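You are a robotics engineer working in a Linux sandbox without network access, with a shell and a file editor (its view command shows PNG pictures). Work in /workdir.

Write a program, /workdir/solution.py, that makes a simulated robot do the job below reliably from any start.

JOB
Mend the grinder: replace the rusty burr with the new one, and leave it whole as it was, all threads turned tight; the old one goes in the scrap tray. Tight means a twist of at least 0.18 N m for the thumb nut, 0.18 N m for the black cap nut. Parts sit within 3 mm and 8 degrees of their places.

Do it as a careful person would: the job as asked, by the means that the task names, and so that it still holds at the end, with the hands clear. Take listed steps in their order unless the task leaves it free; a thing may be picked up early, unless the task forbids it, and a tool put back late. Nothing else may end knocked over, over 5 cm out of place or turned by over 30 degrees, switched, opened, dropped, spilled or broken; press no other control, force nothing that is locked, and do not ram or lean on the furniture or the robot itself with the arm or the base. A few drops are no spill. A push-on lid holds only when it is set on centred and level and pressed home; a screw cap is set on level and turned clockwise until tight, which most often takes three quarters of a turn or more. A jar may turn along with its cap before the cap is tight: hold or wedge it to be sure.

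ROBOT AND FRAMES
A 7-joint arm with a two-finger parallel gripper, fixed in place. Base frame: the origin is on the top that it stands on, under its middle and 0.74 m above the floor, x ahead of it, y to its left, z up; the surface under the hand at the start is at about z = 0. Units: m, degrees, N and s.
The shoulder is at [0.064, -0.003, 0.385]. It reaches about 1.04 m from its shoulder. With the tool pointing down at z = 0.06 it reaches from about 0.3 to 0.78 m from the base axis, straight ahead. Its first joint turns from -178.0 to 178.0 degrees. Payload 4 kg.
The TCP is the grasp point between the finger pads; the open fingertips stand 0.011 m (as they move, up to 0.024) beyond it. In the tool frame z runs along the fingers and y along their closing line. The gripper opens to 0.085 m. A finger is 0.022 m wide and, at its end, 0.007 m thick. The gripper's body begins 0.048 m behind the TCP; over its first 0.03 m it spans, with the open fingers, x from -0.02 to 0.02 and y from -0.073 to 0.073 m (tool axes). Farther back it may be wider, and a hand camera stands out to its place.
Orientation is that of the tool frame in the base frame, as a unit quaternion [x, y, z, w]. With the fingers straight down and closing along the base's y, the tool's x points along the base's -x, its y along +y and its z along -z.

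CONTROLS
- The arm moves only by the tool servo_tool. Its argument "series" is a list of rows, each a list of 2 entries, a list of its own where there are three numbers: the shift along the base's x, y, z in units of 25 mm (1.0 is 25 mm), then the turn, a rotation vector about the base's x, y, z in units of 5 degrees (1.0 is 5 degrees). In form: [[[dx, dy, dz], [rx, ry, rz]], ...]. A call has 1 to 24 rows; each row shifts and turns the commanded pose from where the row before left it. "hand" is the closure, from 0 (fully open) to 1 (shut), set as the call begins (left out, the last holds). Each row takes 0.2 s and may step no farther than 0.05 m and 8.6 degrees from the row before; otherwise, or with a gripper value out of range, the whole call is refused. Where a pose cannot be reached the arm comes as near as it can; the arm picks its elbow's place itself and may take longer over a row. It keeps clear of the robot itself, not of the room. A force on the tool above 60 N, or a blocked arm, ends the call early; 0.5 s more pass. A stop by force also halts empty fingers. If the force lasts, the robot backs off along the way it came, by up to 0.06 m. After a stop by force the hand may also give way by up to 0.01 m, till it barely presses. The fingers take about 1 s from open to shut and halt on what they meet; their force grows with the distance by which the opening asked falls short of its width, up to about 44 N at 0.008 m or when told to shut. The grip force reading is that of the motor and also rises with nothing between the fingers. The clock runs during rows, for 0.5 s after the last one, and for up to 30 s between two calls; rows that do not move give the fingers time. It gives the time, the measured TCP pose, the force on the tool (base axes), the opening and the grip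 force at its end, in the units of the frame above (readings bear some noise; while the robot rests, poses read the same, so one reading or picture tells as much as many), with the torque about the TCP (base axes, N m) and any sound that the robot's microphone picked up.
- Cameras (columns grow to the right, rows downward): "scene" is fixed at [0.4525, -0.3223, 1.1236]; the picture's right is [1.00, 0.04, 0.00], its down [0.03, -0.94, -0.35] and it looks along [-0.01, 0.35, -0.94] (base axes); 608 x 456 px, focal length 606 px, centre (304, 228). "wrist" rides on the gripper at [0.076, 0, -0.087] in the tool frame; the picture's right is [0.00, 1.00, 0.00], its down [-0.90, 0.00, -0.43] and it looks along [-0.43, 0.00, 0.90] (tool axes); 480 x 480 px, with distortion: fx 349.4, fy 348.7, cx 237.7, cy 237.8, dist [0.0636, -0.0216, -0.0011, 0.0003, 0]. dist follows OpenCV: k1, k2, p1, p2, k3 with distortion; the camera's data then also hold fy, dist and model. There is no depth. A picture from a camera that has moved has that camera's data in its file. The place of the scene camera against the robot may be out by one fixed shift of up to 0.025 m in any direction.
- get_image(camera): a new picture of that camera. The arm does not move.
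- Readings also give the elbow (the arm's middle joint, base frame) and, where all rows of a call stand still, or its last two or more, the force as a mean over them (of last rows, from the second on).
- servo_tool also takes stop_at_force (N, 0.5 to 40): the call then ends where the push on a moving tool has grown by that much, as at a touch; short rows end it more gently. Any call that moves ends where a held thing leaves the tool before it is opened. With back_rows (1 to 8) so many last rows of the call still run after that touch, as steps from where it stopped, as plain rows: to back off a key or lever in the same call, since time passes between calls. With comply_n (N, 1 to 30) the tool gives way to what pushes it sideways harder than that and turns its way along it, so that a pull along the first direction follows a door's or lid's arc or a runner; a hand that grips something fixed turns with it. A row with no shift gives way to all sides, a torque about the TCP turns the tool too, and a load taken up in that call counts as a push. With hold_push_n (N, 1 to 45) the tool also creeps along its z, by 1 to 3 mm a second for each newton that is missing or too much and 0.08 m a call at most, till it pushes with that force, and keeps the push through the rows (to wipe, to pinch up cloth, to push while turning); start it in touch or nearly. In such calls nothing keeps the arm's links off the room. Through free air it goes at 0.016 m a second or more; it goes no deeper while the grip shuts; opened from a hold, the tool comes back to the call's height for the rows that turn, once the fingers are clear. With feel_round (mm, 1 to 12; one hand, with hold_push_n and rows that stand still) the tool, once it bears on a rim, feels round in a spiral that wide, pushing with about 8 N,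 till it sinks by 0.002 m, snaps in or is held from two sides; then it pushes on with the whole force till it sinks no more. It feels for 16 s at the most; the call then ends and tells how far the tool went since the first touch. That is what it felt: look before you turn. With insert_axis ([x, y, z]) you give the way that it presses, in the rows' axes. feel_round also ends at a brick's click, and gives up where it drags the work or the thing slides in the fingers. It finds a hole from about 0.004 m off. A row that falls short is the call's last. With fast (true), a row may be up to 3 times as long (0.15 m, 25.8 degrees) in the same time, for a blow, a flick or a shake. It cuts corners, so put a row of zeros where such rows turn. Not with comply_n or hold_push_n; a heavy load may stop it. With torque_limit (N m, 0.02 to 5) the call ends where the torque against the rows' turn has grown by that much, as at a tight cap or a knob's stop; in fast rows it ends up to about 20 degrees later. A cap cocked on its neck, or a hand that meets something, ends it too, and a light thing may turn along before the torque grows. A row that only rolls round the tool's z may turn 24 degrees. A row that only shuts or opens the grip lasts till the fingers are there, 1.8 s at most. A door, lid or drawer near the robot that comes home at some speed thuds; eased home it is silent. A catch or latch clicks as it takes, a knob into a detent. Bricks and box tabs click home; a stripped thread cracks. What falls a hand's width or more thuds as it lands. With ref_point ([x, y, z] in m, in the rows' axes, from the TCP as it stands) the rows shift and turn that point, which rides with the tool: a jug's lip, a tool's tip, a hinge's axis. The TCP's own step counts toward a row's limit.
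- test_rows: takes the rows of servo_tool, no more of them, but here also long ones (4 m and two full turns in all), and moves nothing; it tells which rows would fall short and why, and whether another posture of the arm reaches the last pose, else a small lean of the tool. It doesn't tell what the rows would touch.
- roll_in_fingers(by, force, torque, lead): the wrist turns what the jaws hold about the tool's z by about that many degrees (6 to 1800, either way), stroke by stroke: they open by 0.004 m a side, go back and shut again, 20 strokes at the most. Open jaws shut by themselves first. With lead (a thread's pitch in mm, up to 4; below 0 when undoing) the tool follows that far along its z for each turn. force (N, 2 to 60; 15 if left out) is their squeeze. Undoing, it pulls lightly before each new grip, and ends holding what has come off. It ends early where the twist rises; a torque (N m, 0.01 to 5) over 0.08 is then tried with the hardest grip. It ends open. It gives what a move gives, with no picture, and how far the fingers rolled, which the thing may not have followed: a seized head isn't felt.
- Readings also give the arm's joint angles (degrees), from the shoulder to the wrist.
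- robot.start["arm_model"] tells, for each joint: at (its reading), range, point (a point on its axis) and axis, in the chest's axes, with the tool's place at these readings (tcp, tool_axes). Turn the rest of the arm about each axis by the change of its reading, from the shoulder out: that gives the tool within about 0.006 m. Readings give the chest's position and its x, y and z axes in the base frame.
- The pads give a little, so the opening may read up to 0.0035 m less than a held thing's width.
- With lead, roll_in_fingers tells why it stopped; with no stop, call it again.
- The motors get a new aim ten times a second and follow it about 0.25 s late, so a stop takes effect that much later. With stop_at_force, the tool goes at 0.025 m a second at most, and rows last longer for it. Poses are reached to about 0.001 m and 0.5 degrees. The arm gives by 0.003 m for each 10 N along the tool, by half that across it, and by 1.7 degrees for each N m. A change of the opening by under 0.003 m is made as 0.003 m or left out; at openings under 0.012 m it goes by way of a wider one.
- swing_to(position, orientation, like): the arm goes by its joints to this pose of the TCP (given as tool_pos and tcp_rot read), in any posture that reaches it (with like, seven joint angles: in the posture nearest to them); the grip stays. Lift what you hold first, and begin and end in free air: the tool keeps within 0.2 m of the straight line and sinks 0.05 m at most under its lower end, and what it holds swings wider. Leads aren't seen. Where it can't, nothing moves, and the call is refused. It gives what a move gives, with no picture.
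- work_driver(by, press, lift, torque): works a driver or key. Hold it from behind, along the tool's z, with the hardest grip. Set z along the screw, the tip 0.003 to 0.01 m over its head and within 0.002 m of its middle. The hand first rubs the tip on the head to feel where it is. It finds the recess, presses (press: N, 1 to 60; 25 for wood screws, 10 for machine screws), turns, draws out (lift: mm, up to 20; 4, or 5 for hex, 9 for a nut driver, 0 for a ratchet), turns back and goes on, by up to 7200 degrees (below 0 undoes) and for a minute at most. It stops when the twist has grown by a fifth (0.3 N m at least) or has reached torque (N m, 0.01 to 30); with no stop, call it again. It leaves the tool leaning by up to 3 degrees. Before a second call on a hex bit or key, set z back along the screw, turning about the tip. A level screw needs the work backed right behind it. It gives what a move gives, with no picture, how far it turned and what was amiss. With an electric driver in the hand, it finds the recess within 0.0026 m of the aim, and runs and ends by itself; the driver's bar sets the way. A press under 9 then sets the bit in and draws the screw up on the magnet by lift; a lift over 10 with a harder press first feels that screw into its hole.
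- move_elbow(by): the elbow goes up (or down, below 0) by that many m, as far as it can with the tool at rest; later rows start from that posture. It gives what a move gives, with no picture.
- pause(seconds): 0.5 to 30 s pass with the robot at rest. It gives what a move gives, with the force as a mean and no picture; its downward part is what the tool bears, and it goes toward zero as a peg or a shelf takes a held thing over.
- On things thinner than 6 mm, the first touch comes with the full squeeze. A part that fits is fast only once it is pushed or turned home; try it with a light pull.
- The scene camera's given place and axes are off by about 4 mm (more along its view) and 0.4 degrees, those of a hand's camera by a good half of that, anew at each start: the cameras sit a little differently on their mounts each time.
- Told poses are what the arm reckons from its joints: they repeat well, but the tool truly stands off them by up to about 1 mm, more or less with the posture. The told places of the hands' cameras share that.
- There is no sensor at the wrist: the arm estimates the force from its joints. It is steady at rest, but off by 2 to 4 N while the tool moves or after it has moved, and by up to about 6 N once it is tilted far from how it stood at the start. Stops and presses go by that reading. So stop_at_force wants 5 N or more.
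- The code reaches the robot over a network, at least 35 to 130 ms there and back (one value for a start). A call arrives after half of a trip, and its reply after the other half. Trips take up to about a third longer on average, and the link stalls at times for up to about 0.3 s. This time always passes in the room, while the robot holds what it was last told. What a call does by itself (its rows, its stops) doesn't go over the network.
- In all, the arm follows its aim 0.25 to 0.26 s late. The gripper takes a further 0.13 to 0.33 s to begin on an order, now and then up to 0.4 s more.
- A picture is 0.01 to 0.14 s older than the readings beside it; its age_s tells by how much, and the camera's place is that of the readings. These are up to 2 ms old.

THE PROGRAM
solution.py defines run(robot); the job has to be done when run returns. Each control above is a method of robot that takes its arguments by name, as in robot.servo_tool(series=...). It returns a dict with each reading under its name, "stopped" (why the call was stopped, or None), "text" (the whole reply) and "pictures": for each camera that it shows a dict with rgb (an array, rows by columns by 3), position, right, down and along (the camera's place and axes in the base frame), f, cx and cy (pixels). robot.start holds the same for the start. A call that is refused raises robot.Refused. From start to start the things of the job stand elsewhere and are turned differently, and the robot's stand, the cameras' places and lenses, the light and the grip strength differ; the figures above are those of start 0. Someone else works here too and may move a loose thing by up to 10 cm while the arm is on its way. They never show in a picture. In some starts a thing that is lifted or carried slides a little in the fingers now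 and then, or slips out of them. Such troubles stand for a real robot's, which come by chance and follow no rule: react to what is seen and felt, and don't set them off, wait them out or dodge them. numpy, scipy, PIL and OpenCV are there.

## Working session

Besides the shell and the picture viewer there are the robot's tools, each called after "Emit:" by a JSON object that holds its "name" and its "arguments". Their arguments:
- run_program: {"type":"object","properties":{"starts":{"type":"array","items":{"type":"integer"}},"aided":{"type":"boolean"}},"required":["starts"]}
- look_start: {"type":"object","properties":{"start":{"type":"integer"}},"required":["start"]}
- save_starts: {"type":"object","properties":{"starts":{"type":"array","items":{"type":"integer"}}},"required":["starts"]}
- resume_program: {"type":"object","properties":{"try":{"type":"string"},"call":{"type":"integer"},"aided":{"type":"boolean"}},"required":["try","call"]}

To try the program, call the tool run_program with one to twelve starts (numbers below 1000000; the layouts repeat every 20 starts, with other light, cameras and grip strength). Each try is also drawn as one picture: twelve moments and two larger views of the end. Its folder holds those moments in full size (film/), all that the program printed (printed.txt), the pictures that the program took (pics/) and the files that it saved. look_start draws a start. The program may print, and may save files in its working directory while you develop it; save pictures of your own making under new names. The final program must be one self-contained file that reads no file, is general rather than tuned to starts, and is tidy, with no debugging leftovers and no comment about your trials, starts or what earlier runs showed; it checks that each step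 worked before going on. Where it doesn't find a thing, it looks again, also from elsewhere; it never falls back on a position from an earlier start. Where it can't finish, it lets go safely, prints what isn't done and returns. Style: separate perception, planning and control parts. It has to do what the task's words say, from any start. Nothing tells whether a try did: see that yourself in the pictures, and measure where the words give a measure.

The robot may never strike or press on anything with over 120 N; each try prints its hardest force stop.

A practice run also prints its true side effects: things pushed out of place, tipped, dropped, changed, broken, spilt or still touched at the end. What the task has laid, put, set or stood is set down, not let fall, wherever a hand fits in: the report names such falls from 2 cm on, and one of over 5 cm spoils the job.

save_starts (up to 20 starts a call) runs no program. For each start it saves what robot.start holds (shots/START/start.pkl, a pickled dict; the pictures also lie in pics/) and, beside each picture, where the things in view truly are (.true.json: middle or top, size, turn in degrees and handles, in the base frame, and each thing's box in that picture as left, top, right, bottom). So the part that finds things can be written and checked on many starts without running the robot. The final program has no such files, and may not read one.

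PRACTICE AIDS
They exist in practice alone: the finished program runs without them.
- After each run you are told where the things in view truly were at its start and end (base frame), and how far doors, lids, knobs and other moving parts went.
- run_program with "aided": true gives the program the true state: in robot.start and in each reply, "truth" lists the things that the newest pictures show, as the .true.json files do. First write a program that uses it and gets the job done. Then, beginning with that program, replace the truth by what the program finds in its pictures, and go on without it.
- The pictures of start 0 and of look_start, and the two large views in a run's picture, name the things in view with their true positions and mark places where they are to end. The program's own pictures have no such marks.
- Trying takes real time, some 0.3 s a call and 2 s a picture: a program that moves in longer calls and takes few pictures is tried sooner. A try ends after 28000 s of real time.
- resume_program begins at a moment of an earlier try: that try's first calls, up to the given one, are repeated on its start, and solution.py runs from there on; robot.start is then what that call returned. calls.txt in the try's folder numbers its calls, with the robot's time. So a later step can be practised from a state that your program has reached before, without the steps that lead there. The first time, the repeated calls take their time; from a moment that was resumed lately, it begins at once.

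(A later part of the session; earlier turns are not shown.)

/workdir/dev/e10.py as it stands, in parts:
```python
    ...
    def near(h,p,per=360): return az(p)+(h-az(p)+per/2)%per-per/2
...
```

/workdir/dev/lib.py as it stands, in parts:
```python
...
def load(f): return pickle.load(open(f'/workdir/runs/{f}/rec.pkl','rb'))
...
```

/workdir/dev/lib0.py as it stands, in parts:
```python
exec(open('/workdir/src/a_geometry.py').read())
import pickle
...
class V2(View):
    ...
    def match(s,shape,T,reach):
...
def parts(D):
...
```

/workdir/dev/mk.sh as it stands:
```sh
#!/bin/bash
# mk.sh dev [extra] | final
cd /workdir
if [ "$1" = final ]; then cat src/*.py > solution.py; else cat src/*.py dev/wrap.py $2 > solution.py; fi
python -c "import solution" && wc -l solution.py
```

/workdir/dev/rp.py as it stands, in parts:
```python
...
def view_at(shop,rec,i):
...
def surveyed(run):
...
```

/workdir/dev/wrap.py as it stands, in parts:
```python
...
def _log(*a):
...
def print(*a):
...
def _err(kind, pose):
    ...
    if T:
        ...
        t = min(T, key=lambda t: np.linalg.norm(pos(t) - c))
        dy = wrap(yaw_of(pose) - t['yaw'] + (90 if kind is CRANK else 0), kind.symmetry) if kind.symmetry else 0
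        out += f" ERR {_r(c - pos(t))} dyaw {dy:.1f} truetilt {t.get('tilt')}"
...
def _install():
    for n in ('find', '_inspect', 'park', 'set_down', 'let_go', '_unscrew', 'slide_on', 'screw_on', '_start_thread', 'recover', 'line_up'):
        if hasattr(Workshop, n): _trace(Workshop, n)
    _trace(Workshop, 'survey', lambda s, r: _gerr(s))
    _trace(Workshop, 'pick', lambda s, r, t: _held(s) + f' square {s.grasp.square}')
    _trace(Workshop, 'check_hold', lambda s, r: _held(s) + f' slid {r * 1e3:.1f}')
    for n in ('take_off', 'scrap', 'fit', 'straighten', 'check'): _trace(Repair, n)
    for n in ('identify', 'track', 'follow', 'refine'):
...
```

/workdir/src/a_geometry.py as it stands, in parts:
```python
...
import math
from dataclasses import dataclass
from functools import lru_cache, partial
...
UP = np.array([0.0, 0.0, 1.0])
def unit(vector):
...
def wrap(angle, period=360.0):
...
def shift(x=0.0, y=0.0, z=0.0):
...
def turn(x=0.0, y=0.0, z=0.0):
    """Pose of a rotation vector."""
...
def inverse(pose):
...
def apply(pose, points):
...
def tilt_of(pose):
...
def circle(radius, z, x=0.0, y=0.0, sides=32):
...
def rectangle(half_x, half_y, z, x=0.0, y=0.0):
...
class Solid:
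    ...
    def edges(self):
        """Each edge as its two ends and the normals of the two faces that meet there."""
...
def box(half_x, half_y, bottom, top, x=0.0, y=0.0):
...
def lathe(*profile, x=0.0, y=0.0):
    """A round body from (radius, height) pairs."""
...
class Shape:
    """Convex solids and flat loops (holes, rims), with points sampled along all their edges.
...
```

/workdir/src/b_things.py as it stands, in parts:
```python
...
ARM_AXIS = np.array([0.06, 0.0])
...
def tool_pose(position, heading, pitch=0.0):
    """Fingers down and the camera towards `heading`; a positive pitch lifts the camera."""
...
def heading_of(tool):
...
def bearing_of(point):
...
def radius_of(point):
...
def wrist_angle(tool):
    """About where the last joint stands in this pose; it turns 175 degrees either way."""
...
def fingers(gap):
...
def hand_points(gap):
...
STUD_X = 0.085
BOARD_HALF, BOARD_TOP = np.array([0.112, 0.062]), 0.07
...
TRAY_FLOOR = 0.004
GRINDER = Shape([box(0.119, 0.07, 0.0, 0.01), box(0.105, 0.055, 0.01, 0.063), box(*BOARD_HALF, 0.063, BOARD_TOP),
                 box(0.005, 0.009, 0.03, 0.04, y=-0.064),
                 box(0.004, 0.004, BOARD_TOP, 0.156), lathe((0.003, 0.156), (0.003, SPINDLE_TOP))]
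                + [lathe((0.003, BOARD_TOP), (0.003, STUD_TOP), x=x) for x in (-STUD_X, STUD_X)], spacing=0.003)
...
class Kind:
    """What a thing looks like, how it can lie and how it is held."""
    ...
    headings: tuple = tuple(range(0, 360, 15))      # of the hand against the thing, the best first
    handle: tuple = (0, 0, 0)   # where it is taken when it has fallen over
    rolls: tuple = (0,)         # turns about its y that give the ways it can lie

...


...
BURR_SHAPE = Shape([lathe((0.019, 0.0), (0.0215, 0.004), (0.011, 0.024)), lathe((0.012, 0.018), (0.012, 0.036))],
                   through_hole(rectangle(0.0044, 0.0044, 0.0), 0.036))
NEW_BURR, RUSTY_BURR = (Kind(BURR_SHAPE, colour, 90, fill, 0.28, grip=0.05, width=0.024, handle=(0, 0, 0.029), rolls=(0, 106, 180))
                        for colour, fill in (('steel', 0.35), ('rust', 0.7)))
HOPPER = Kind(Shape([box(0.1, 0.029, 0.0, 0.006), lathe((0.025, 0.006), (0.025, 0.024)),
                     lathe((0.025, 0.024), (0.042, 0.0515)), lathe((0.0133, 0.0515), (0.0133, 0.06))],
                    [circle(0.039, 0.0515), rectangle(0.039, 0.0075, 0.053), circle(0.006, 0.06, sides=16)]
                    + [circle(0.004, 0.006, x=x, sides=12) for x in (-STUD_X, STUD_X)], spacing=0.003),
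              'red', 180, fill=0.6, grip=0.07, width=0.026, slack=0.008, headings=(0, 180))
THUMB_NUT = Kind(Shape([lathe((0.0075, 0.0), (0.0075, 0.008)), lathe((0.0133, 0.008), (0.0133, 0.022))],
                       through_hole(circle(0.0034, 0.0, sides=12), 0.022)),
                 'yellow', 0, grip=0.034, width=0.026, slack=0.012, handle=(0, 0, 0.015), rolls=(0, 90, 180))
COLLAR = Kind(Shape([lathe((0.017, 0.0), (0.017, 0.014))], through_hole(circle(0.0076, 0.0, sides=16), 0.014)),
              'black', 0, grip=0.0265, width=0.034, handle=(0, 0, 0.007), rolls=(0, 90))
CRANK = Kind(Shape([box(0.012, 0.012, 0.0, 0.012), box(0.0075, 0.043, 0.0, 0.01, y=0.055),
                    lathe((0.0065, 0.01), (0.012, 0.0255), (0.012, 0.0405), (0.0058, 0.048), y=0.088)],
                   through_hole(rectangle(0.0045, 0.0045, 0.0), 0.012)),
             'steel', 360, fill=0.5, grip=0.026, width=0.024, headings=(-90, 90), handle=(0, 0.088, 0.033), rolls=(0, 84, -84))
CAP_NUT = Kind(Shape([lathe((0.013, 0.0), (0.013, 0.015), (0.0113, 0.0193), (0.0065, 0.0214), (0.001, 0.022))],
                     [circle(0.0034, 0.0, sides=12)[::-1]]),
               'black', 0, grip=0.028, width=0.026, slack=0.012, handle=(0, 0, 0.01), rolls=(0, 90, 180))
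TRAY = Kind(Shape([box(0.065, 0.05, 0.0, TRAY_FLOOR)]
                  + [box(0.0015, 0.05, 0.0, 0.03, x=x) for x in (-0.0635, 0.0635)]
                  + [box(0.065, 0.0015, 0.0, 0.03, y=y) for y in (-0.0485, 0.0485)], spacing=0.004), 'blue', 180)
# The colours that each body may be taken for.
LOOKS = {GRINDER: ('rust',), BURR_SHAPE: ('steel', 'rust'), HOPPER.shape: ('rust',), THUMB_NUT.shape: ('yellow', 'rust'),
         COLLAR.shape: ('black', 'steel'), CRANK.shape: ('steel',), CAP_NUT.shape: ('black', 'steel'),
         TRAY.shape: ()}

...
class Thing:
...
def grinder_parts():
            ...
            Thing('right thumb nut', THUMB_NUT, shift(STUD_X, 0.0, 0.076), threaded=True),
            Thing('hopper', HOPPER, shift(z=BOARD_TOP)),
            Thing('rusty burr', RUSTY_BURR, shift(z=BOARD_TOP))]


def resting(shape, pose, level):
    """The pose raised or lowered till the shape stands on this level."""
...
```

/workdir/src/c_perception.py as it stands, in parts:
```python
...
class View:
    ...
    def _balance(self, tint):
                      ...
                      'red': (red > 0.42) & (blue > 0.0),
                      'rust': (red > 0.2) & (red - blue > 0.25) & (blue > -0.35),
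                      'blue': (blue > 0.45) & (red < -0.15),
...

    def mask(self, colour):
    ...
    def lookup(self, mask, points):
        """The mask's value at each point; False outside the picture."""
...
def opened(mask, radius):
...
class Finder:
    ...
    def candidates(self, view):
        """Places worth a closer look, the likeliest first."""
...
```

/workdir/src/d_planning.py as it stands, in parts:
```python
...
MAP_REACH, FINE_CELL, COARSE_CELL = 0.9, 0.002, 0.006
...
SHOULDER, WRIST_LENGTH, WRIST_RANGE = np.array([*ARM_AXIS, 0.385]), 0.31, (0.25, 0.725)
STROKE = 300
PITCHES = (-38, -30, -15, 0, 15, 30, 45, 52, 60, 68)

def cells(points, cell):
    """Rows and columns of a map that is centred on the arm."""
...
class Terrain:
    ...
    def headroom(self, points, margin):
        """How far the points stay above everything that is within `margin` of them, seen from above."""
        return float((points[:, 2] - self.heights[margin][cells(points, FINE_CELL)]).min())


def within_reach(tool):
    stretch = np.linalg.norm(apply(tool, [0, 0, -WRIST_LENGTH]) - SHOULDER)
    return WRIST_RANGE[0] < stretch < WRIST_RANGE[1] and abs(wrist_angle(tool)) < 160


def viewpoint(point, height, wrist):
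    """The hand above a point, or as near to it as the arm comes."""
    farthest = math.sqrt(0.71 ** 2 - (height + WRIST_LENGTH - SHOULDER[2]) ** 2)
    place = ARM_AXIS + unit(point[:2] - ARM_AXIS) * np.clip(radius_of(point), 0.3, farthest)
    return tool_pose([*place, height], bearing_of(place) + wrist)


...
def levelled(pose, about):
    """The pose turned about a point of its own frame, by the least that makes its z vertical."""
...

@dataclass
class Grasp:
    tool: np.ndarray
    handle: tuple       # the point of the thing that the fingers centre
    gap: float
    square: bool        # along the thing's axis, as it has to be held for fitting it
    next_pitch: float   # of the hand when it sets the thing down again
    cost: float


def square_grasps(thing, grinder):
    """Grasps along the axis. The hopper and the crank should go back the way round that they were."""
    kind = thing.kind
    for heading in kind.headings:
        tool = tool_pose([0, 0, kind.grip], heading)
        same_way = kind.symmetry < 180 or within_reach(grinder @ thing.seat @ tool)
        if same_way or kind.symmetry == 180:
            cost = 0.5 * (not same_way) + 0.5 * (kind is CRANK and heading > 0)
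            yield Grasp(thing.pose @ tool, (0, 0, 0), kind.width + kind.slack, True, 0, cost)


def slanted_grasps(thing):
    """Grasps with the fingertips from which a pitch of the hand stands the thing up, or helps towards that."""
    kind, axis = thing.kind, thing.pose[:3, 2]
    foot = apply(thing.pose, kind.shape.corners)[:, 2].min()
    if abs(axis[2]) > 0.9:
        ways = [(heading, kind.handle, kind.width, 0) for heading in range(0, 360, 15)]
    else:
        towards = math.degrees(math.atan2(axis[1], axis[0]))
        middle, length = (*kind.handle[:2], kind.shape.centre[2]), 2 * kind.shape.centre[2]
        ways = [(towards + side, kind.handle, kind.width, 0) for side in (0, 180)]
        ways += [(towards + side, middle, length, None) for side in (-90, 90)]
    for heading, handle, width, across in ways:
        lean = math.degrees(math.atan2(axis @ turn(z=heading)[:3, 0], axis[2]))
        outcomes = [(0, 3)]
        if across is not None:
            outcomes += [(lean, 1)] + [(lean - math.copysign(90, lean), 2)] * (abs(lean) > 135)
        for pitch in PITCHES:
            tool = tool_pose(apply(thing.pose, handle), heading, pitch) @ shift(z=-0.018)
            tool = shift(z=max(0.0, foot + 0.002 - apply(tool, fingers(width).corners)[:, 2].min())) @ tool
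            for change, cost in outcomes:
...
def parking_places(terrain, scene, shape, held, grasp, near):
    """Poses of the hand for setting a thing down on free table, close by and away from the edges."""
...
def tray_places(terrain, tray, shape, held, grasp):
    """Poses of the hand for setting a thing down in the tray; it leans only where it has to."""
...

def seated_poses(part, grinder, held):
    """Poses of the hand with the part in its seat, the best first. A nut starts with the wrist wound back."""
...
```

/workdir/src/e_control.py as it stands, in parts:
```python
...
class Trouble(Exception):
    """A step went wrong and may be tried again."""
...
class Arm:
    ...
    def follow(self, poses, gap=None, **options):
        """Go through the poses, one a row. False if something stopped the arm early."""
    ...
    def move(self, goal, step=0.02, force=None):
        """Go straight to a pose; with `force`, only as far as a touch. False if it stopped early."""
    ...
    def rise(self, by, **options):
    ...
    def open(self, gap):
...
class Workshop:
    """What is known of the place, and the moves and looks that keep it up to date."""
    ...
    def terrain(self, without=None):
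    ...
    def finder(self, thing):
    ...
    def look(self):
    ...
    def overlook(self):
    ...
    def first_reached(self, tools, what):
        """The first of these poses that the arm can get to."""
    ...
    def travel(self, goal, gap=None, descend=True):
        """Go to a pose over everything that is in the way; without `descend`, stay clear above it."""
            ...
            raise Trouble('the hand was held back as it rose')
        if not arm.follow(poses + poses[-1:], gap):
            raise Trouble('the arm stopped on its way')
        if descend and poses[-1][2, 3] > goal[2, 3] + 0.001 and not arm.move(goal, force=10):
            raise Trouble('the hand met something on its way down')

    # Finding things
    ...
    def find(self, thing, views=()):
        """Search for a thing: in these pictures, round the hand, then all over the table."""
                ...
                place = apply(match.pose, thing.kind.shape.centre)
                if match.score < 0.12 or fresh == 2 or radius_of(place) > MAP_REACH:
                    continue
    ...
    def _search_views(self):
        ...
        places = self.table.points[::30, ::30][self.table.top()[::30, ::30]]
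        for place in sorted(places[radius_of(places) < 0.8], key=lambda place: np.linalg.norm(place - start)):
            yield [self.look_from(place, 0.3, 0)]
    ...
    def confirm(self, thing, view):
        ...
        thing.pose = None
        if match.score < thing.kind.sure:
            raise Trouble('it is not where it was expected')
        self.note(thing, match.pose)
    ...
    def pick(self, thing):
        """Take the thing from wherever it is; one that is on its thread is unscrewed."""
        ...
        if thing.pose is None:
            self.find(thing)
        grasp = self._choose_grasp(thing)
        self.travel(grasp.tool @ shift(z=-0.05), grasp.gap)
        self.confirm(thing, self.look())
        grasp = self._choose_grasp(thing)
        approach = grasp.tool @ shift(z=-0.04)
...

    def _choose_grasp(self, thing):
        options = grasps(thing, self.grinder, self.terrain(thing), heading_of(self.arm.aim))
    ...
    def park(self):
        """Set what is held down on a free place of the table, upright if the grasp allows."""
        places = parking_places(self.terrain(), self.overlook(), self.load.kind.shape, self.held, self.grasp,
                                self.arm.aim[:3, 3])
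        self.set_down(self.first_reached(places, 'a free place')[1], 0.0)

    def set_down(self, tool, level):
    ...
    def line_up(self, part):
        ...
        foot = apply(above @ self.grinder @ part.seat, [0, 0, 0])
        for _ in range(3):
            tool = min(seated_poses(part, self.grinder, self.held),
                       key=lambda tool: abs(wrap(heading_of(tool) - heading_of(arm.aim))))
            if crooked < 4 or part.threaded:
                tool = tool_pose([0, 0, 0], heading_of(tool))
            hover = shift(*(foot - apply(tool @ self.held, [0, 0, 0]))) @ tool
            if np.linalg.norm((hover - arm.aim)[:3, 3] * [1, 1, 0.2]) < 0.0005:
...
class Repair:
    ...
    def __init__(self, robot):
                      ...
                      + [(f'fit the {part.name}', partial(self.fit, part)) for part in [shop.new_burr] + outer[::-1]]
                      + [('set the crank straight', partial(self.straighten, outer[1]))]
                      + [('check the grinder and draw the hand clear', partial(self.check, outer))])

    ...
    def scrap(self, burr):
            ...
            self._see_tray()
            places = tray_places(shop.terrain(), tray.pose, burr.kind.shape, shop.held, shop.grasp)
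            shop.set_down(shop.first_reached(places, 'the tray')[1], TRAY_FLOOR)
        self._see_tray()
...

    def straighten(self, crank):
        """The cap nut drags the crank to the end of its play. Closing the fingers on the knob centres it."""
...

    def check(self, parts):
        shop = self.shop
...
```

```bash
cd /workdir; cp -r src /tmp/src_014; python - <<'E'
import re
def sub(f,a,b,n=1):
    s=open(f'src/{f}.py').read(); assert s.count(a)>=1,(f,a); 
    if n==1: assert s.count(a)==1,(f,a,s.count(a))
    open(f'src/{f}.py','w').write(s.replace(a,b))
# things
sub('b_things',"""    handle: tuple = (0, 0, 0)   # where it is taken when it has fallen over
""","""    handle: tuple = None        # where the fingertips can take it when it has fallen over
""")
sub('b_things',"""NEW_BURR, RUSTY_BURR = (Kind(BURR_SHAPE, colour, 90, fill, 0.28, grip=0.05, width=0.024, handle=(0, 0, 0.029), rolls=(0, 106, 180))
                        for colour, fill in (('steel', 0.35), ('rust', 0.7)))
HOPPER = Kind(Shape([box(0.1, 0.029, 0.0, 0.006), lathe((0.025, 0.006), (0.025, 0.024)),
                     lathe((0.025, 0.024), (0.042, 0.0515)), lathe((0.0133, 0.0515), (0.0133, 0.06))],
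                    [circle(0.039, 0.0515), rectangle(0.039, 0.0075, 0.053), circle(0.006, 0.06, sides=16)]
                    + [circle(0.004, 0.006, x=x, sides=12) for x in (-STUD_X, STUD_X)], spacing=0.003),
              'red', 180, fill=0.6, grip=0.07, width=0.026, slack=0.008, headings=(0, 180))
""","""NEW_BURR = Kind(BURR_SHAPE, 'steel', 90, fill=0.35, sure=0.28, grip=0.05, width=0.024, handle=(0, 0, 0.029),
                rolls=(0, 106, 180))
RUSTY_BURR = replace(NEW_BURR, colour='rust', fill=0.55)
HOPPER = Kind(Shape([box(0.029, 0.1, 0.0, 0.006), lathe((0.025, 0.006), (0.025, 0.024)),
                     lathe((0.025, 0.024), (0.042, 0.0515)), lathe((0.0133, 0.0515), (0.0133, 0.06))],
                    [circle(0.039, 0.0515), rectangle(0.0075, 0.039, 0.053), circle(0.006, 0.06, sides=16)]
                    + [circle(0.004, 0.006, y=y, sides=12) for y in (-STUD_X, STUD_X)], spacing=0.003),
              'red', 180, fill=0.6, grip=0.07, width=0.026, slack=0.008, headings=(-90, 90), rolls=(0, 75))
""")
sub('b_things',"""             'steel', 360, fill=0.5, grip=0.026, width=0.024, headings=(-90, 90), handle=(0, 0.088, 0.033), rolls=(0, 84, -84))""",
"""             'steel', 360, fill=0.5, grip=0.026, width=0.024, headings=(-90, 90), handle=(0, 0.088, 0.033),
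             rolls=(0, 82, -82))""")
sub('b_things',"""LOOKS = {GRINDER: ('rust',), BURR_SHAPE: ('steel', 'rust'), HOPPER.shape: ('rust',), THUMB_NUT.shape: ('yellow', 'rust'),
         COLLAR.shape: ('black', 'steel'), CRANK.shape: ('steel',), CAP_NUT.shape: ('black', 'steel'),
         TRAY.shape: ()}""","""LOOKS = {GRINDER: (), TRAY.shape: (), BURR_SHAPE: ('steel', 'rust'), HOPPER.shape: ('rust',), CRANK.shape: ('steel',),
         THUMB_NUT.shape: ('yellow', 'rust'), COLLAR.shape: ('black', 'steel'), CAP_NUT.shape: ('black', 'steel')}""")
sub('b_things',"Thing('hopper', HOPPER, shift(z=BOARD_TOP)),","Thing('hopper', HOPPER, shift(z=BOARD_TOP) @ turn(z=90)),")
sub('a_geometry',"from dataclasses import dataclass","from dataclasses import dataclass, replace")
# perception
sub('c_perception',"'rust': (red > 0.2) & (red - blue > 0.25) & (blue > -0.35),","'rust': (red > 0.2) & (red - blue > 0.41) & (blue > -0.35),")
# planning
sub('d_planning',"STROKE = 300\n","SWEEP = 105         # the arm works within this bearing to either side\nSTROKE = 300\n")
sub('d_planning','''        return float((points[:, 2] - self.heights[margin][cells(points, FINE_CELL)]).min())
''','''        return float((points[:, 2] - self.heights[margin][cells(points, FINE_CELL)]).min())

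    def admits(self, tool, gap, margin):
        """Whether the open hand fits there. Walls are not mapped, so a leaning wrist has to stay over the table."""
        wrist = apply(tool, [[0, 0, -WRIST_LENGTH]])
        if not within_reach(tool) or (tilt_of(tool) < 160 and self.to_edge[cells(wrist, COARSE_CELL)][0] < 0.07):
            return False
        return self.headroom(apply(tool, hand_points(gap)), margin) > -0.002
''')
sub('d_planning','''    stretch = np.linalg.norm(apply(tool, [0, 0, -WRIST_LENGTH]) - SHOULDER)
    return WRIST_RANGE[0] < stretch < WRIST_RANGE[1] and abs(wrist_angle(tool)) < 160
''','''    wrist = apply(tool, [0, 0, -WRIST_LENGTH])
    return (WRIST_RANGE[0] < np.linalg.norm(wrist - SHOULDER) < WRIST_RANGE[1] and radius_of(wrist) > 0.2
            and abs(bearing_of(wrist)) < SWEEP and abs(wrist_angle(tool)) < 160)
''')
sub('d_planning','''    place = ARM_AXIS + unit(point[:2] - ARM_AXIS) * np.clip(radius_of(point), 0.3, farthest)
    return tool_pose([*place, height], bearing_of(place) + wrist)
''','''    bearing, radius = np.clip(bearing_of(point), -SWEEP, SWEEP), np.clip(radius_of(point), 0.3, farthest)
    return tool_pose(apply(shift(*ARM_AXIS) @ turn(z=bearing), [radius, 0, height]), bearing + wrist)
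''')
s=open('src/d_planning.py').read()
a=s.index('@dataclass\nclass Grasp'); b=s.index('def seated_poses')
s=s[:a]+'''@dataclass
class Grasp:
    tool: np.ndarray
    handle: tuple       # the point of the thing that the fingers centre
    gap: float
    regrasps: int       # how often it has yet to be set down till it is held along its axis, as for fitting it
    next_pitch: float   # of the hand when it sets the thing down again
    cost: float


def square_grasps(thing, grinder):
    """Grasps along the axis. The hopper and the crank should go back the way round that they were."""
    kind = thing.kind
    for heading in kind.headings:
        tool = tool_pose([0, 0, kind.grip], heading)
        same_way = kind.symmetry < 180 or within_reach(grinder @ thing.seat @ tool)
        if same_way or kind.symmetry == 180:
            cost = 0.5 * (not same_way) + 0.5 * (kind is CRANK and heading > 0)
            yield Grasp(thing.pose @ tool, (0, 0, 0), kind.width + kind.slack, 0, 0, cost)


def slanted_grasps(thing):
    """Grasps with the fingertips from which a pitch of the hand stands the thing up, or helps towards that."""
    kind, axis = thing.kind, thing.pose[:3, 2]
    foot = apply(thing.pose, kind.shape.corners)[:, 2].min()
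    if abs(axis[2]) > 0.9:
        ways = [(heading, kind.handle, kind.width, True) for heading in range(0, 360, 15)]
    else:
        towards = math.degrees(math.atan2(axis[1], axis[0]))
        middle, length = (*kind.handle[:2], kind.shape.centre[2]), 2 * kind.shape.centre[2]
        ways = [(towards + side, kind.handle, kind.width, True) for side in (0, 180)]
        ways += [(towards + side, middle, length, False) for side in (-90, 90)]
    for heading, handle, width, across_axis in ways:
        lean = math.degrees(math.atan2(axis @ turn(z=heading)[:3, 0], axis[2]))
        outcomes = [(0, 3 if abs(lean) > 135 else 2)]
        if across_axis:
            outcomes.append((lean - math.copysign(90, lean), 2) if abs(lean) > 135 else (lean, 1))
        for pitch in PITCHES:
            tool = tool_pose(apply(thing.pose, handle), heading, pitch) @ shift(z=-0.018)
            tool = shift(z=max(0.0, foot + 0.002 - apply(tool, fingers(width).corners)[:, 2].min())) @ tool
            for change, regrasps in outcomes:
                if PITCHES[0] - 4 <= pitch + change <= PITCHES[-1] + 4:
                    steepest = max(abs(angle - 5) for angle in (pitch, pitch + change))
                    next_pitch = float(np.clip(pitch + change, PITCHES[0], PITCHES[-1]))
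                    yield Grasp(tool, handle, width + 0.016, regrasps, next_pitch, regrasps + steepest / 200)


def grasps(thing, grinder, terrain, heading):
    """The grasps that leave the open hand clear, the best first. `heading` is the hand's present one."""
    found = list(square_grasps(thing, grinder)) if tilt_of(thing.pose) < 40 else []
    if thing.kind.handle:
        found += slanted_grasps(thing)
    found = [grasp for grasp in found if terrain.admits(grasp.tool, grasp.gap, 0.0)]
    for grasp in found:
        grasp.cost += 0.4 * (not terrain.admits(grasp.tool, grasp.gap, 0.006))
        grasp.cost += (abs(wrist_angle(grasp.tool)) + abs(wrap(heading_of(grasp.tool) - heading))) / 1500
    return sorted(found, key=lambda grasp: grasp.cost)


def pushes_upright(thing, terrain):
    """For a thing on its side: the way to push it back on to its foot, and poses of the shut hand to start from."""
    corners = apply(thing.pose, thing.kind.shape.corners)
    way = -unit(thing.pose[:3, 2] * [1, 1, 0])
    start, heading = corners[corners[:, 2].argmax()] + 0.012 * UP - 0.028 * way, math.degrees(math.atan2(*way[1::-1]))
    tools = [tool_pose(start, heading + side) for side in (0, 180, 90, -90)]
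    return 0.065 * way, [tool for tool in tools if terrain.admits(tool, 0.0, 0.0)]


def stance(held, pitch):
    """The hand's orientation, heading along x, for setting down what it holds."""
    thing = tool_pose([0, 0, 0], 0, pitch) @ held
    return (levelled(thing, [0, 0, 0]) if tilt_of(thing) < 30 else thing) @ inverse(held)


def standing_at(shape, held, orientation, place, level):
    """The hand's pose with that orientation in which the thing held rests over a place."""
    thing = orientation @ held
    thing = shift(*(place[:2] - apply(thing, shape.centre)[:2])) @ thing
    return resting(shape, thing, level) @ inverse(held)


def free_places(terrain, scene, near):
    """Points of the bare table, the best first: close by, in easy reach and away from the edges."""
    places = terrain.table.points[::3, ::3].reshape(-1, 3)
    to_edge, to_body = (room[cells(places, COARSE_CELL)] for room in (terrain.to_edge, terrain.to_body))
    radius = radius_of(places)
    cost = (np.linalg.norm(places[:, :2] - near[:2], axis=1) + 3 * np.maximum(0, 0.11 - to_edge)
            + 2 * np.maximum(0, np.abs(radius - 0.5) - 0.12)
            + 0.15 * ~scene.lookup(opened(scene.mask('table'), 10), places))
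    usable = (np.minimum(to_edge, to_body) > 0.03) & (np.abs(radius - 0.5) < 0.2)
    return places[usable][np.argsort(cost[usable])]


def parking_poses(thing, held, grasp, places, grinder, terrain):
    """Poses of the hand for setting a thing down so that it can be taken again, and by a better grasp if need be."""
    shape, orientation = thing.kind.shape, stance(held, grasp.next_pitch)
    if grasp.regrasps:
        places = places[::5]
    for room, improve in ((0.035, grasp.regrasps > 0), (0.015, False)):
        for place in places:
            for wrist in sorted(range(-120, 121, 30 if improve else 15), key=abs):
                tool = standing_at(shape, held, turn(z=bearing_of(place) + wrist) @ orientation, place, 0.0)
                outline = cells(apply(tool @ held, shape.bulk), COARSE_CELL)
                if min(terrain.to_edge[outline].min(), terrain.to_body[outline].min()) < room:
                    continue
                if terrain.admits(tool, grasp.gap, 0.014) and not (improve and all(
                        after.cost > grasp.regrasps - 0.4
                        for after in grasps(replace(thing, pose=tool @ held), grinder, terrain, 0))):
                    yield tool
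                    break


def tray_poses(shape, held, gap, tray, terrain):
    """Poses of the hand for setting a thing down in the tray; it leans only where it has to."""
    options = itertools.product((0, 10, -10, 20, -20, 30, 45), np.linspace(-0.03, 0.03, 5),
                                np.linspace(-0.016, 0.016, 3), (0, -45, 45))
    for lean, x, y, wrist in sorted(options, key=lambda option: abs(option[0]) / 200 + math.hypot(*option[1:3])):
        place = apply(tray, [x, y, 0])
        orientation = turn(z=bearing_of(place)) @ turn(y=-lean) @ turn(z=wrist) @ stance(held, 0)
        tool = standing_at(shape, held, orientation, place, TRAY_FLOOR)
        if within_reach(shift(z=0.05) @ tool) and terrain.admits(tool, gap, 0.0):
            yield tool


'''+s[b:]
open('src/d_planning.py','w').write(s)
# control
sub('e_control','''        if not arm.follow(poses + poses[-1:], gap):
            raise Trouble('the arm stopped on its way')
''','''        if not arm.follow(poses + poses[-1:], gap):
            passed = np.argmin([np.linalg.norm(pose - arm.aim) for pose in poses])
            arm.move(poses[max(0, passed - 4)])
            raise Trouble('the arm stopped on its way')
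''')
sub('e_control',"fresh == 2 or radius_of(place) > MAP_REACH:","fresh == 2 or not within_sight(place):")
sub('d_planning','''def viewpoint(''','''def within_sight(point):
    """Whether the hand can come near enough for a close look."""
    return 0.15 < radius_of(point) < MAP_REACH and abs(bearing_of(point)) < SWEEP + 10


def viewpoint(''')
sub('e_control',"""        for place in sorted(places[radius_of(places) < 0.8], key=lambda place: np.linalg.norm(place - start)):""",
"""        for place in sorted(filter(within_sight, places), key=lambda place: np.linalg.norm(place - start)):""")
sub('e_control',"""        if match.score < thing.kind.sure:
            raise Trouble('it is not where it was expected')""","""        if match.score < 0.75 * thing.kind.sure:
            raise Trouble('it is not where it was expected')""")
sub('e_control',"""            self.find(thing)
        grasp = self._choose_grasp(thing)
""","""            self.find(thing)
        if tilt_of(thing.pose) > 40 and not thing.kind.handle:
            self._push_upright(thing)
        grasp = self._choose_grasp(thing)
""")
sub('e_control','''    def _choose_grasp(self, thing):''','''    def _push_upright(self, thing):
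        """The hopper on its side is too wide for the fingers; a push at its rim tips it back on to its plate."""
        way, tools = pushes_upright(thing, self.terrain(thing))
        self.travel(self.first_reached(tools, 'push it upright')[1], gap=0)
        self.arm.move(shift(*way) @ self.arm.aim, step=0.005, force=12)
        self.arm.rise(0.06)
        self.arm.open(0.045)
        self.find(thing)

    def _choose_grasp(self, thing):''')
sub('e_control','''        places = parking_places(self.terrain(), self.overlook(), self.load.kind.shape, self.held, self.grasp,
                                self.arm.aim[:3, 3])
        self.set_down(self.first_reached(places, 'a free place')[1], 0.0)
''','''        scene, terrain = self.overlook(), self.terrain()
        places = free_places(terrain, scene, self.arm.aim[:3, 3])
        tools = parking_poses(self.load, self.held, self.grasp, places, self.grinder, terrain)
        self.set_down(self.first_reached(tools, 'a free place')[1], 0.0)
''')
sub('e_control','''            places = tray_places(shop.terrain(), tray.pose, burr.kind.shape, shop.held, shop.grasp)
            shop.set_down(shop.first_reached(places, 'the tray')[1], TRAY_FLOOR)''','''            tools = tray_poses(burr.kind.shape, shop.held, shop.grasp.gap, tray.pose, shop.terrain())
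            shop.set_down(shop.first_reached(tools, 'the tray')[1], TRAY_FLOOR)''')
sub('e_control','''        for _ in range(3):
            if not shop.grasp.square:
                shop.park()
                shop.pick(part)
        if not shop.grasp.square:
''','''        for _ in range(4):
            if shop.grasp.regrasps:
                shop.park()
                shop.pick(part)
        if shop.grasp.regrasps:
''')
s=open('src/e_control.py').read()
a=s.index('    def straighten'); b=s.index('    def check(self, parts)')
s=s[:a]+s[b:]
s=s.replace("""                      + [('set the crank straight', partial(self.straighten, outer[1]))]\n""","")
open('src/e_control.py','w').write(s)
w=open('dev/wrap.py').read()
w=w.replace("square {s.grasp.square}","regrasps {s.grasp.regrasps} next {s.grasp.next_pitch:.0f}").replace("'fit', 'straighten', 'check'","'fit', 'check'").replace("'recover', 'line_up')","'recover', 'line_up', '_push_upright')").replace("(90 if kind is CRANK else 0)","(90 if kind in (CRANK, HOPPER) else 0)")
open('dev/wrap.py','w').write(w)
E
dev/mk.sh dev
cat > dev/t16.py <<'E'
exec(open('/workdir/dev/rp.py').read())
# candidates / identify on recorded pictures after a drop
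def state(run,i,name):
    rec,shop=surveyed(run)
    T={}
    for k in range(i+1):
        r=rec[k][2]
        if isinstance(r,dict):
            for t in r.get('truth') or []: T[t['name']+(str(np.argmin([0])) )]=t
    return rec,shop
for run,lo,name in (('014_start14',237,'rusty burr'),('014_start16',214,'rusty burr'),('014_start12',214,'hopper'),('014_start18',210,'hopper')):
    rec,shop=surveyed(run)
    thing=[p for p in shop.parts if p.name==name][0]
    for p in shop.parts[:5]+([shop.parts[5]] if name!='hopper' else []): p.pose=None
    thing.pose=None
    ids=[i for i in range(lo,lo+45) if i<len(rec) and rec[i][0]=='get_image' and rec[i][1]['camera']=='wrist'][:9]
    t=[t for i in ids for t in rec[i][2]['truth'] if name in t['name']][0]; print(run,t['centre'],t['yaw'],t['tilt'])
    for i in ids:
        v=view_at(shop,rec,i); t0=time.time(); C=shop.finder(thing).candidates(v)
        print('  ',i,round(v.tool[2,3],2),[(round(m.score,2),np.round(apply(m.pose,thing.kind.shape.centre)*1e3).astype(int).tolist(),round(tilt_of(m.pose))) for m in C[:3]],round(time.time()-t0,1))
E
python dev/t16.py
```

```text
1725 solution.py
014_start14 [0.588, 0.041, 0.088] 11.0 0
   241 0.25 [(0.36, [601, 44, 103], 180), (0.32, [628, 246, 17], 106), (np.float64(0.1), [552, 61, 88], 0)] 0.4
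   243 0.25 [(np.float64(0.14), [510, 119, 93], 106), (np.float64(0.06), [503, 66, 88], 0), (np.float64(0.05), [497, 104, 88], 0)] 0.9
   245 0.23 [] 0.0
   247 0.3 [(0.33, [629, 246, 17], 106), (0.32, [586, 31, 103], 180), (0.29, [672, 313, 17], 106)] 0.8
   249 0.3 [(0.36, [598, 44, 94], 180), (np.float64(0.11), [553, 61, 88], 0)] 0.4
   251 0.3 [(0.33, [584, 52, 103], 180), (np.float64(0.21), [663, 73, 17], 106), (np.float64(0.13), [541, -212, 17], 106)] 0.9
   256 0.35 [] 0.0
   258 0.33 [] 0.0
   262 0.24 [(np.float64(0.17), [550, 224, 17], 106), (np.float64(0.15), [496, 1, 17], 106), (np.float64(0.1), [574, 1, 103], 0)] 0.6
014_start16 [0.478, 0.368, 0.088] 162.0 0
   218 0.25 [(0.3, [280, 497, 17], 106), (0.24, [487, 374, 103], 180), (np.float64(0.14), [549, 340, 88], 0)] 0.5
   220 0.3 [(0.3, [478, 355, 103], 180), (0.21, [280, 484, 18], 180), (0.21, [403, 523, 18], 0)] 0.6
   222 0.3 [(0.3, [481, 371, 103], 180), (np.float64(0.1), [549, 340, 88], 0)] 0.4
   224 0.3 [(0.32, [466, 369, 103], 180), (0.32, [396, 511, 17], 106), (np.float64(0.1), [548, 339, 88], 0)] 0.4
   227 0.3 [(0.23, [475, 370, 88], 180), (np.float64(0.16), [548, 340, 88], 0), (np.float64(0.16), [548, 340, 88], 0)] 0.6
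   229 0.3 [(0.32, [253, 468, 17], 106), (np.float64(0.21), [491, 383, 102], 106), (np.float64(0.08), [550, 340, 88], 0)] 0.6
   231 0.3 [(np.float64(0.07), [453, 354, 88], 0), (np.float64(0.03), [445, 313, 18], 0)] 0.2
   233 0.3 [(0.4, [476, 380, 103], 0), (np.float64(0.22), [577, 396, 17], 106), (np.float64(0.0), [559, 283, 18], 0)] 0.3
   235 0.3 [(0.25, [494, 347, 102], 106), (np.float64(0.12), [540, 323, 102], 106), (np.float64(0.09), [488, 278, 103], 0)] 0.8
014_start12 [0.291, 0.403, 0.04] -122.0 85
   218 0.25 [(0.23, [289, 408, 36], 75)] 0.2
   220 0.3 [(0.45, [288, 410, 36], 75), (0.04, [190, 697, 30], 0), (0.04, [455, 637, 36], 75)] 0.6
   222 0.3 [(0.25, [288, 407, 36], 75)] 0.2
   224 0.3 [(np.float64(0.21), [291, 401, 36], 75), (0.11, [516, 635, 30], 0)] 0.5
   227 0.3 [(np.float64(0.23), [290, 400, 36], 75)] 0.2
   229 0.3 [(0.34, [282, 403, 36], 75)] 0.2
   231 0.3 [(0.28, [290, 399, 36], 75), (0.05, [185, 650, 30], 0)] 0.4
   233 0.3 [(np.float64(0.25), [279, 398, 36], 75), (0.03, [362, 649, 36], 75)] 0.4
   235 0.24 [(np.float64(0.33), [292, 406, 36], 75)] 0.2
014_start18 [0.55, 0.313, 0.149] -178.0 75
   214 0.25 [(0.11, [548, 318, 115], 0)] 0.4
   216 0.3 [(0.28, [549, 314, 151], 75), (0.06, [530, 634, 36], 75)] 0.9
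   218 0.3 [(np.float64(0.13), [549, 313, 115], 0)] 0.4
   220 0.3 [(np.float64(0.14), [553, 310, 106], 0)] 0.4
   223 0.31 [(np.float64(0.16), [549, 318, 130], 0)] 1.0
   225 0.31 [(0.33, [539, 318, 136], 75), (0.3, [456, 629, 36], 75)] 0.7
   227 0.31 [(0.32, [541, 316, 136], 75), (0.27, [477, 630, 36], 75)] 0.7
   229 0.32 [(np.float64(0.22), [541, 306, 106], 0)] 0.9
   231 0.3 [(np.float64(0.09), [542, 300, 115], 0)] 0.5
```

```bash
cd /workdir; cat > dev/tip.py <<'E'


# ---- fault injection: tip the load over on the table ----
_CHANCE = 0.7
_plain_install = _install
def _install():
    _plain_install()
    st = dict(done=set(), rng=None)
    pick = Workshop.pick
    def my_pick(self, thing):
        if st['rng'] is None: st['rng'] = np.random.default_rng(int(self.robot.start['pictures']['scene']['rgb'].sum()))
        rng = st['rng']
        pick(self, thing)
        if thing.name == 'rusty burr': st['late'] = True
        if not st.get('late') or thing.name in st['done']: return
        st['done'].add(thing.name)
        if rng.random() > _CHANCE: return
        terrain = self.terrain(); places = free_places(terrain, self.overlook(), self.arm.aim[:3, 3])
        def options():
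            for place in places[::3]:
                c = cells(place[None], COARSE_CELL)
                if terrain.to_body[c][0] < (0.11 if thing.kind is HOPPER else 0.07) or terrain.to_edge[c][0] < 0.12: continue
                for wrist in rng.permutation(np.arange(-120, 121, 30)):
                    tilt = turn(x=rng.choice([-66, 66])) if thing.kind in (HOPPER, CRANK) else turn(y=-66)
                    tool = shift(z=rng.uniform(0.015, 0.05)) @ standing_at(thing.kind.shape, self.held, turn(z=bearing_of(place) + wrist) @ tilt @ tool_pose([0, 0, 0], 0), place, 0)
                    if terrain.admits(tool, 0.05, 0.014): yield tool; break
        try: tool = self.first_reached(options(), 'tip')[1]
        except Trouble: return
        self.travel(tool)
        _log('INJECTED TIP')
        self.arm.open(self.arm.gap + 0.02); self.arm.move(self.arm.aim @ shift(z=-0.05)); self.arm.loaded = False
        raise Trouble('tipped')
    Workshop.pick = my_pick
E
dev/mk.sh dev dev/tip.py
```

```text
1758 solution.py
```

Emit:
{"name": "run_program", "arguments": {"starts": [1,5,8,10,13,16], "aided": true}}

```text
start 1: the program ran to its end; ended at 842 s after 393 calls; force stops 0; side effects: none; picture: runs/015_start1/film.png
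truly, at the start (base frame, m): new burr middle [0.395, 0.423, 0.018], turned -112.0 degrees; grinder hopper middle [0.5, 0.29, 0.1], turned -180.0 degrees; black collar middle [0.5, 0.29, 0.137], turned 180.0 degrees; grinder crank middle [0.5, 0.246, 0.168], turned -90.0 degrees; thumb nut middle [0.585, 0.29, 0.087], turned -180.0 degrees; thumb nut middle [0.415, 0.29, 0.087], turned -180.0 degrees; black cap nut middle [0.5, 0.29, 0.167], turned -180.0 degrees; rusty burr middle [0.5, 0.29, 0.088], turned -180.0 degrees; bmill scrap top [0.233, 0.404, 0.004], turned -108.0 degrees; scrap tray middle [0.233, 0.404, 0.015], turned -108.0 degrees
truly, at the end (base frame, m): new burr middle [0.501, 0.29, 0.088], turned 180.0 degrees; grinder hopper middle [0.5, 0.29, 0.1], turned -180.0 degrees; black collar middle [0.331, 0.292, 0.007], turned 170.0 degrees; grinder crank middle [0.423, 0.131, 0.024], turned -161.0 degrees; thumb nut middle [0.675, 0.237, 0.011], turned -106.0 degrees; thumb nut middle [0.081, 0.441, 0.013], turned -66.0 degrees; black cap nut middle [0.494, 0.417, 0.011], turned -61.0 degrees; rusty burr middle [0.234, 0.404, 0.022], turned 112.0 degrees; bmill scrap top [0.233, 0.404, 0.004], turned -108.0 degrees; scrap tray middle [0.233, 0.404, 0.015], turned -108.0 degrees
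Trouble while trying to put the rusty burr in the scrap tray: tipped.
Trouble while trying to fit the new burr: it is not where it was expected.
Trouble while trying to fit the new burr: tipped.
Trouble while trying to fit the hopper: tipped.
Trouble while trying to fit the right thumb nut: tipped.
Trouble while trying to fit the right thumb nut: the arm stopped on its way.
Trouble while trying to fit the right thumb nut: the arm stopped on its way.
Trouble while trying to fit the right thumb nut: the arm stopped on its way.
Trouble while trying to fit the right thumb nut: the arm stopped on its way.
Trouble while trying to fit the right thumb nut: the arm stopped on its way.
Trouble while trying to fit the right thumb nut: the arm stopped on its way.
Trouble while trying to fit the right thumb nut: the arm stopped on its way.
Stopped: could not fit the right thumb nut. Not done: fit the right thumb nut; fit the left thumb nut; fit the collar; fit the crank; fit the cap nut; check the grinder and draw the hand clear.

start 5: the program ran to its end; ended at 638 s after 270 calls; force stops 0; side effects: none; picture: runs/015_start5/film.png
truly, at the start (base frame, m): new burr middle [0.232, -0.681, 0.018], turned 141.0 degrees; grinder hopper middle [0.11, -0.5, 0.1], turned -90.0 degrees; black collar middle [0.11, -0.5, 0.137], turned -90.0 degrees; grinder crank middle [0.154, -0.5, 0.168], turned 0.0 degrees; thumb nut middle [0.11, -0.415, 0.087], turned -90.0 degrees; thumb nut middle [0.11, -0.585, 0.087], turned -90.0 degrees; black cap nut middle [0.11, -0.5, 0.167], turned -90.0 degrees; rusty burr middle [0.11, -0.5, 0.088], turned -90.0 degrees; bmill scrap top [0.105, -0.718, 0.004], turned 151.0 degrees; leaflet middle [0.341, -0.244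, 0.133], turned -88.0 degrees
truly, at the end (base frame, m): new burr middle [0.232, -0.681, 0.018], turned 141.0 degrees; grinder hopper middle [-0.027, -0.322, 0.03], turned 15.0 degrees; black collar middle [-0.009, -0.573, 0.007], turned -171.0 degrees; grinder crank middle [0.244, -0.556, 0.024], turned 108.0 degrees; thumb nut middle [-0.01, -0.411, 0.011], turned -78.0 degrees; thumb nut middle [-0.062, -0.61, 0.011], turned -18.0 degrees; black cap nut middle [-0.008, -0.501, 0.011], turned -134.0 degrees; rusty burr middle [0.38, -0.605, 0.018], turned -45.0 degrees; bmill scrap top [0.105, -0.718, 0.004], turned 151.0 degrees; scrap tray middle [0.105, -0.718, 0.015], turned 151.0 degrees; leaflet middle [0.341, -0.244, 0.133], turned -88.0 degrees
Trouble while trying to put the rusty burr in the scrap tray: tipped.
Trouble while trying to put the rusty burr in the scrap tray: the arm stopped on its way.
Trouble while trying to put the rusty burr in the scrap tray: the arm stopped on its way.
Trouble while trying to put the rusty burr in the scrap tray: the arm stopped on its way.
Trouble while trying to put the rusty burr in the scrap tray: the arm stopped on its way.
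Trouble while trying to put the rusty burr in the scrap tray: the arm stopped on its way.
Trouble while trying to put the rusty burr in the scrap tray: the arm stopped on its way.
Trouble while trying to put the rusty burr in the scrap tray: the arm stopped on its way.
Stopped: could not put the rusty burr in the scrap tray. Not done: put the rusty burr in the scrap tray; fit the new burr; fit the hopper; fit the right thumb nut; fit the left thumb nut; fit the collar; fit the crank; fit the cap nut; check the grinder and draw the hand clear.

start 8: the program ran to its end; ended at 967 s after 474 calls; force stops 0; side effects: none; picture: runs/015_start8/film.png
truly, at the start (base frame, m): new burr middle [0.441, 0.04, 0.018], turned 136.0 degrees; grinder hopper middle [0.559, -0.148, 0.1], turned 135.0 degrees; black collar middle [0.559, -0.148, 0.137], turned 135.0 degrees; grinder crank middle [0.528, -0.179, 0.168], turned -135.0 degrees; thumb nut middle [0.619, -0.208, 0.087], turned 135.0 degrees; thumb nut middle [0.499, -0.088, 0.087], turned 135.0 degrees; black cap nut middle [0.559, -0.148, 0.167], turned 135.0 degrees; rusty burr middle [0.559, -0.148, 0.088], turned 135.0 degrees; bmill scrap top [0.311, 0.099, 0.004], turned 135.0 degrees
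truly, at the end (base frame, m): new burr middle [0.559, -0.148, 0.088], turned 136.0 degrees; grinder hopper middle [0.56, -0.149, 0.1], turned -45.0 degrees; black collar middle [0.69, -0.087, 0.007], turned 143.0 degrees; grinder crank middle [0.566, 0.021, 0.024], turned 168.0 degrees; thumb nut middle [0.638, -0.322, 0.011], turned -156.0 degrees; thumb nut middle [0.499, -0.088, 0.09], turned 26.0 degrees; black cap nut middle [0.638, -0.051, 0.011], turned -165.0 degrees; rusty burr middle [0.31, 0.097, 0.022], turned 172.0 degrees; bmill scrap top [0.311, 0.099, 0.004], turned 135.0 degrees; leaflet middle [0.426, -0.403, 0.133], turned 134.0 degrees; scrap tray middle [0.311, 0.099, 0.015], turned 135.0 degrees
Trouble while trying to fit the hopper: tipped.
Trouble while trying to fit the right thumb nut: tipped.
Trouble while trying to fit the right thumb nut: the arm stopped on its way.
Trouble while trying to fit the right thumb nut: the arm stopped on its way.
Trouble while trying to fit the right thumb nut: it slipped out of the fingers.
Trouble while trying to fit the right thumb nut: it has fallen off its thread.
Trouble while trying to fit the right thumb nut: the arm stopped on its way.
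Trouble while trying to fit the right thumb nut: the arm stopped on its way.
Trouble while trying to fit the right thumb nut: the arm stopped on its way.
Stopped: could not fit the right thumb nut. Not done: fit the right thumb nut; fit the left thumb nut; fit the collar; fit the crank; fit the cap nut; check the grinder and draw the hand clear.

start 10: the program ran to its end; ended at 1271 s after 585 calls; force stops 0; side effects: none; picture: runs/015_start10/film.png
truly, at the start (base frame, m): new burr middle [0.617, 0.0, 0.018], turned -57.0 degrees; grinder hopper middle [0.45, 0.16, 0.1], turned 0.0 degrees; black collar middle [0.45, 0.16, 0.137], turned 0.0 degrees; grinder crank middle [0.45, 0.204, 0.168], turned 90.0 degrees; thumb nut middle [0.365, 0.16, 0.087], turned 0.0 degrees; thumb nut middle [0.535, 0.16, 0.087], turned 0.0 degrees; black cap nut middle [0.45, 0.16, 0.167], turned 0.0 degrees; rusty burr middle [0.45, 0.16, 0.088], turned 0.0 degrees; bmill scrap top [0.8, 0.16, 0.004], turned 0.0 degrees
truly, at the end (base frame, m): new burr middle [0.45, 0.159, 0.088], turned 1.0 degrees; grinder hopper middle [0.45, 0.159, 0.1], turned 0.0 degrees; black collar middle [0.449, 0.159, 0.137], turned 120.0 degrees; grinder crank middle [0.453, 0.203, 0.168], turned 86.0 degrees; thumb nut middle [0.365, 0.16, 0.087], turned 16.0 degrees; thumb nut middle [0.535, 0.16, 0.087], turned 99.0 degrees; black cap nut middle [0.45, 0.16, 0.167], turned 103.0 degrees; rusty burr middle [0.802, 0.16, 0.022], turned 45.0 degrees; bmill scrap top [0.8, 0.16, 0.004], turned 0.0 degrees; leaflet middle [0.243, 0.454, 0.133], turned 13.0 degrees
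Trouble while trying to fit the right thumb nut: it slipped out of the fingers.
Trouble while trying to fit the left thumb nut: tipped.
Trouble while trying to fit the collar: tipped.
Trouble while trying to fit the cap nut: tipped.
Done: the burr is changed, the threads are tight and the old burr is in the tray.

start 13: the program ran to its end; ended at 610 s after 284 calls; force stops 0; side effects: none; picture: runs/015_start13/film.png
truly, at the start (base frame, m): new burr middle [0.494, 0.004, 0.018], turned 77.0 degrees; grinder hopper middle [0.34, -0.15, 0.1], turned 90.0 degrees; black collar middle [0.34, -0.15, 0.137], turned 90.0 degrees; grinder crank middle [0.296, -0.15, 0.168], turned 180.0 degrees; thumb nut middle [0.34, -0.235, 0.087], turned 90.0 degrees; thumb nut middle [0.34, -0.065, 0.087], turned 90.0 degrees; black cap nut middle [0.34, -0.15, 0.167], turned 90.0 degrees; rusty burr middle [0.34, -0.15, 0.088], turned 90.0 degrees; bmill scrap top [0.34, 0.2, 0.004], turned 90.0 degrees
truly, at the end (base frame, m): new burr middle [0.511, 0.074, 0.018], turned 62.0 degrees; grinder hopper middle [0.441, -0.357, 0.03], turned -148.0 degrees; black collar middle [0.477, -0.231, 0.007], turned 91.0 degrees; grinder crank middle [0.495, -0.104, 0.024], turned 151.0 degrees; thumb nut middle [0.333, -0.322, 0.011], turned 155.0 degrees; thumb nut middle [0.421, 0.021, 0.011], turned -153.0 degrees; black cap nut middle [0.459, -0.159, 0.011], turned -175.0 degrees; rusty burr middle [0.341, 0.2, 0.022], turned 80.0 degrees; scrap tray middle [0.34, 0.2, 0.015], turned 90.0 degrees
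Trouble while trying to put the rusty burr in the scrap tray: tipped.
Trouble while trying to fit the new burr: tipped.
Trouble while trying to fit the new burr: the arm stopped on its way.
Trouble while trying to fit the new burr: the arm stopped on its way.
Trouble while trying to fit the new burr: the arm stopped on its way.
Trouble while trying to fit the new burr: the arm stopped on its way.
Trouble while trying to fit the new burr: the arm stopped on its way.
Trouble while trying to fit the new burr: the arm stopped on its way.
Trouble while trying to fit the new burr: the arm stopped on its way.
Stopped: could not fit the new burr. Not done: fit the new burr; fit the hopper; fit the right thumb nut; fit the left thumb nut; fit the collar; fit the crank; fit the cap nut; check the grinder and draw the hand clear.

start 16: the program ran to its end; ended at 767 s after 351 calls; force stops 0; side effects: none; picture: runs/015_start16/film.png
truly, at the start (base frame, m): new burr middle [0.354, 0.385, 0.018], turned 102.0 degrees; grinder hopper middle [0.55, 0.34, 0.1], turned -180.0 degrees; black collar middle [0.55, 0.34, 0.137], turned 180.0 degrees; grinder crank middle [0.55, 0.296, 0.168], turned -90.0 degrees; thumb nut middle [0.635, 0.34, 0.087], turned -180.0 degrees; thumb nut middle [0.465, 0.34, 0.087], turned -180.0 degrees; black cap nut middle [0.55, 0.34, 0.167], turned -180.0 degrees; rusty burr middle [0.55, 0.34, 0.088], turned -180.0 degrees; bmill scrap top [0.2, 0.34, 0.004], turned 180.0 degrees
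truly, at the end (base frame, m): new burr middle [0.551, 0.34, 0.088], turned 180.0 degrees; grinder hopper middle [0.052, 0.493, 0.03], turned 91.0 degrees; black collar middle [0.406, 0.453, 0.007], turned -95.0 degrees; grinder crank middle [0.513, 0.202, 0.024], turned 144.0 degrees; thumb nut middle [0.495, 0.129, 0.011], turned -98.0 degrees; thumb nut middle [0.406, 0.219, 0.011], turned -95.0 degrees; black cap nut middle [0.477, 0.454, 0.011], turned -48.0 degrees; rusty burr middle [0.2, 0.34, 0.022], turned -142.0 degrees; bmill scrap top [0.2, 0.34, 0.004], turned -180.0 degrees; scrap tray middle [0.2, 0.34, 0.015], turned -180.0 degrees
Trouble while trying to fit the new burr: it is not where it was expected.
Trouble while trying to fit the new burr: tipped.
Trouble while trying to fit the hopper: tipped.
Trouble while trying to fit the hopper: the arm stopped on its way.
Trouble while trying to fit the hopper: the arm stopped on its way.
Trouble while trying to fit the hopper: the arm stopped on its way.
Trouble while trying to fit the hopper: the arm stopped on its way.
Trouble while trying to fit the hopper: the arm stopped on its way.
Trouble while trying to fit the hopper: the arm stopped on its way.
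Trouble while trying to fit the hopper: the arm stopped on its way.
Stopped: could not fit the hopper. Not done: fit the hopper; fit the right thumb nut; fit the left thumb nut; fit the collar; fit the crank; fit the cap nut; check the grinder and draw the hand clear.
```

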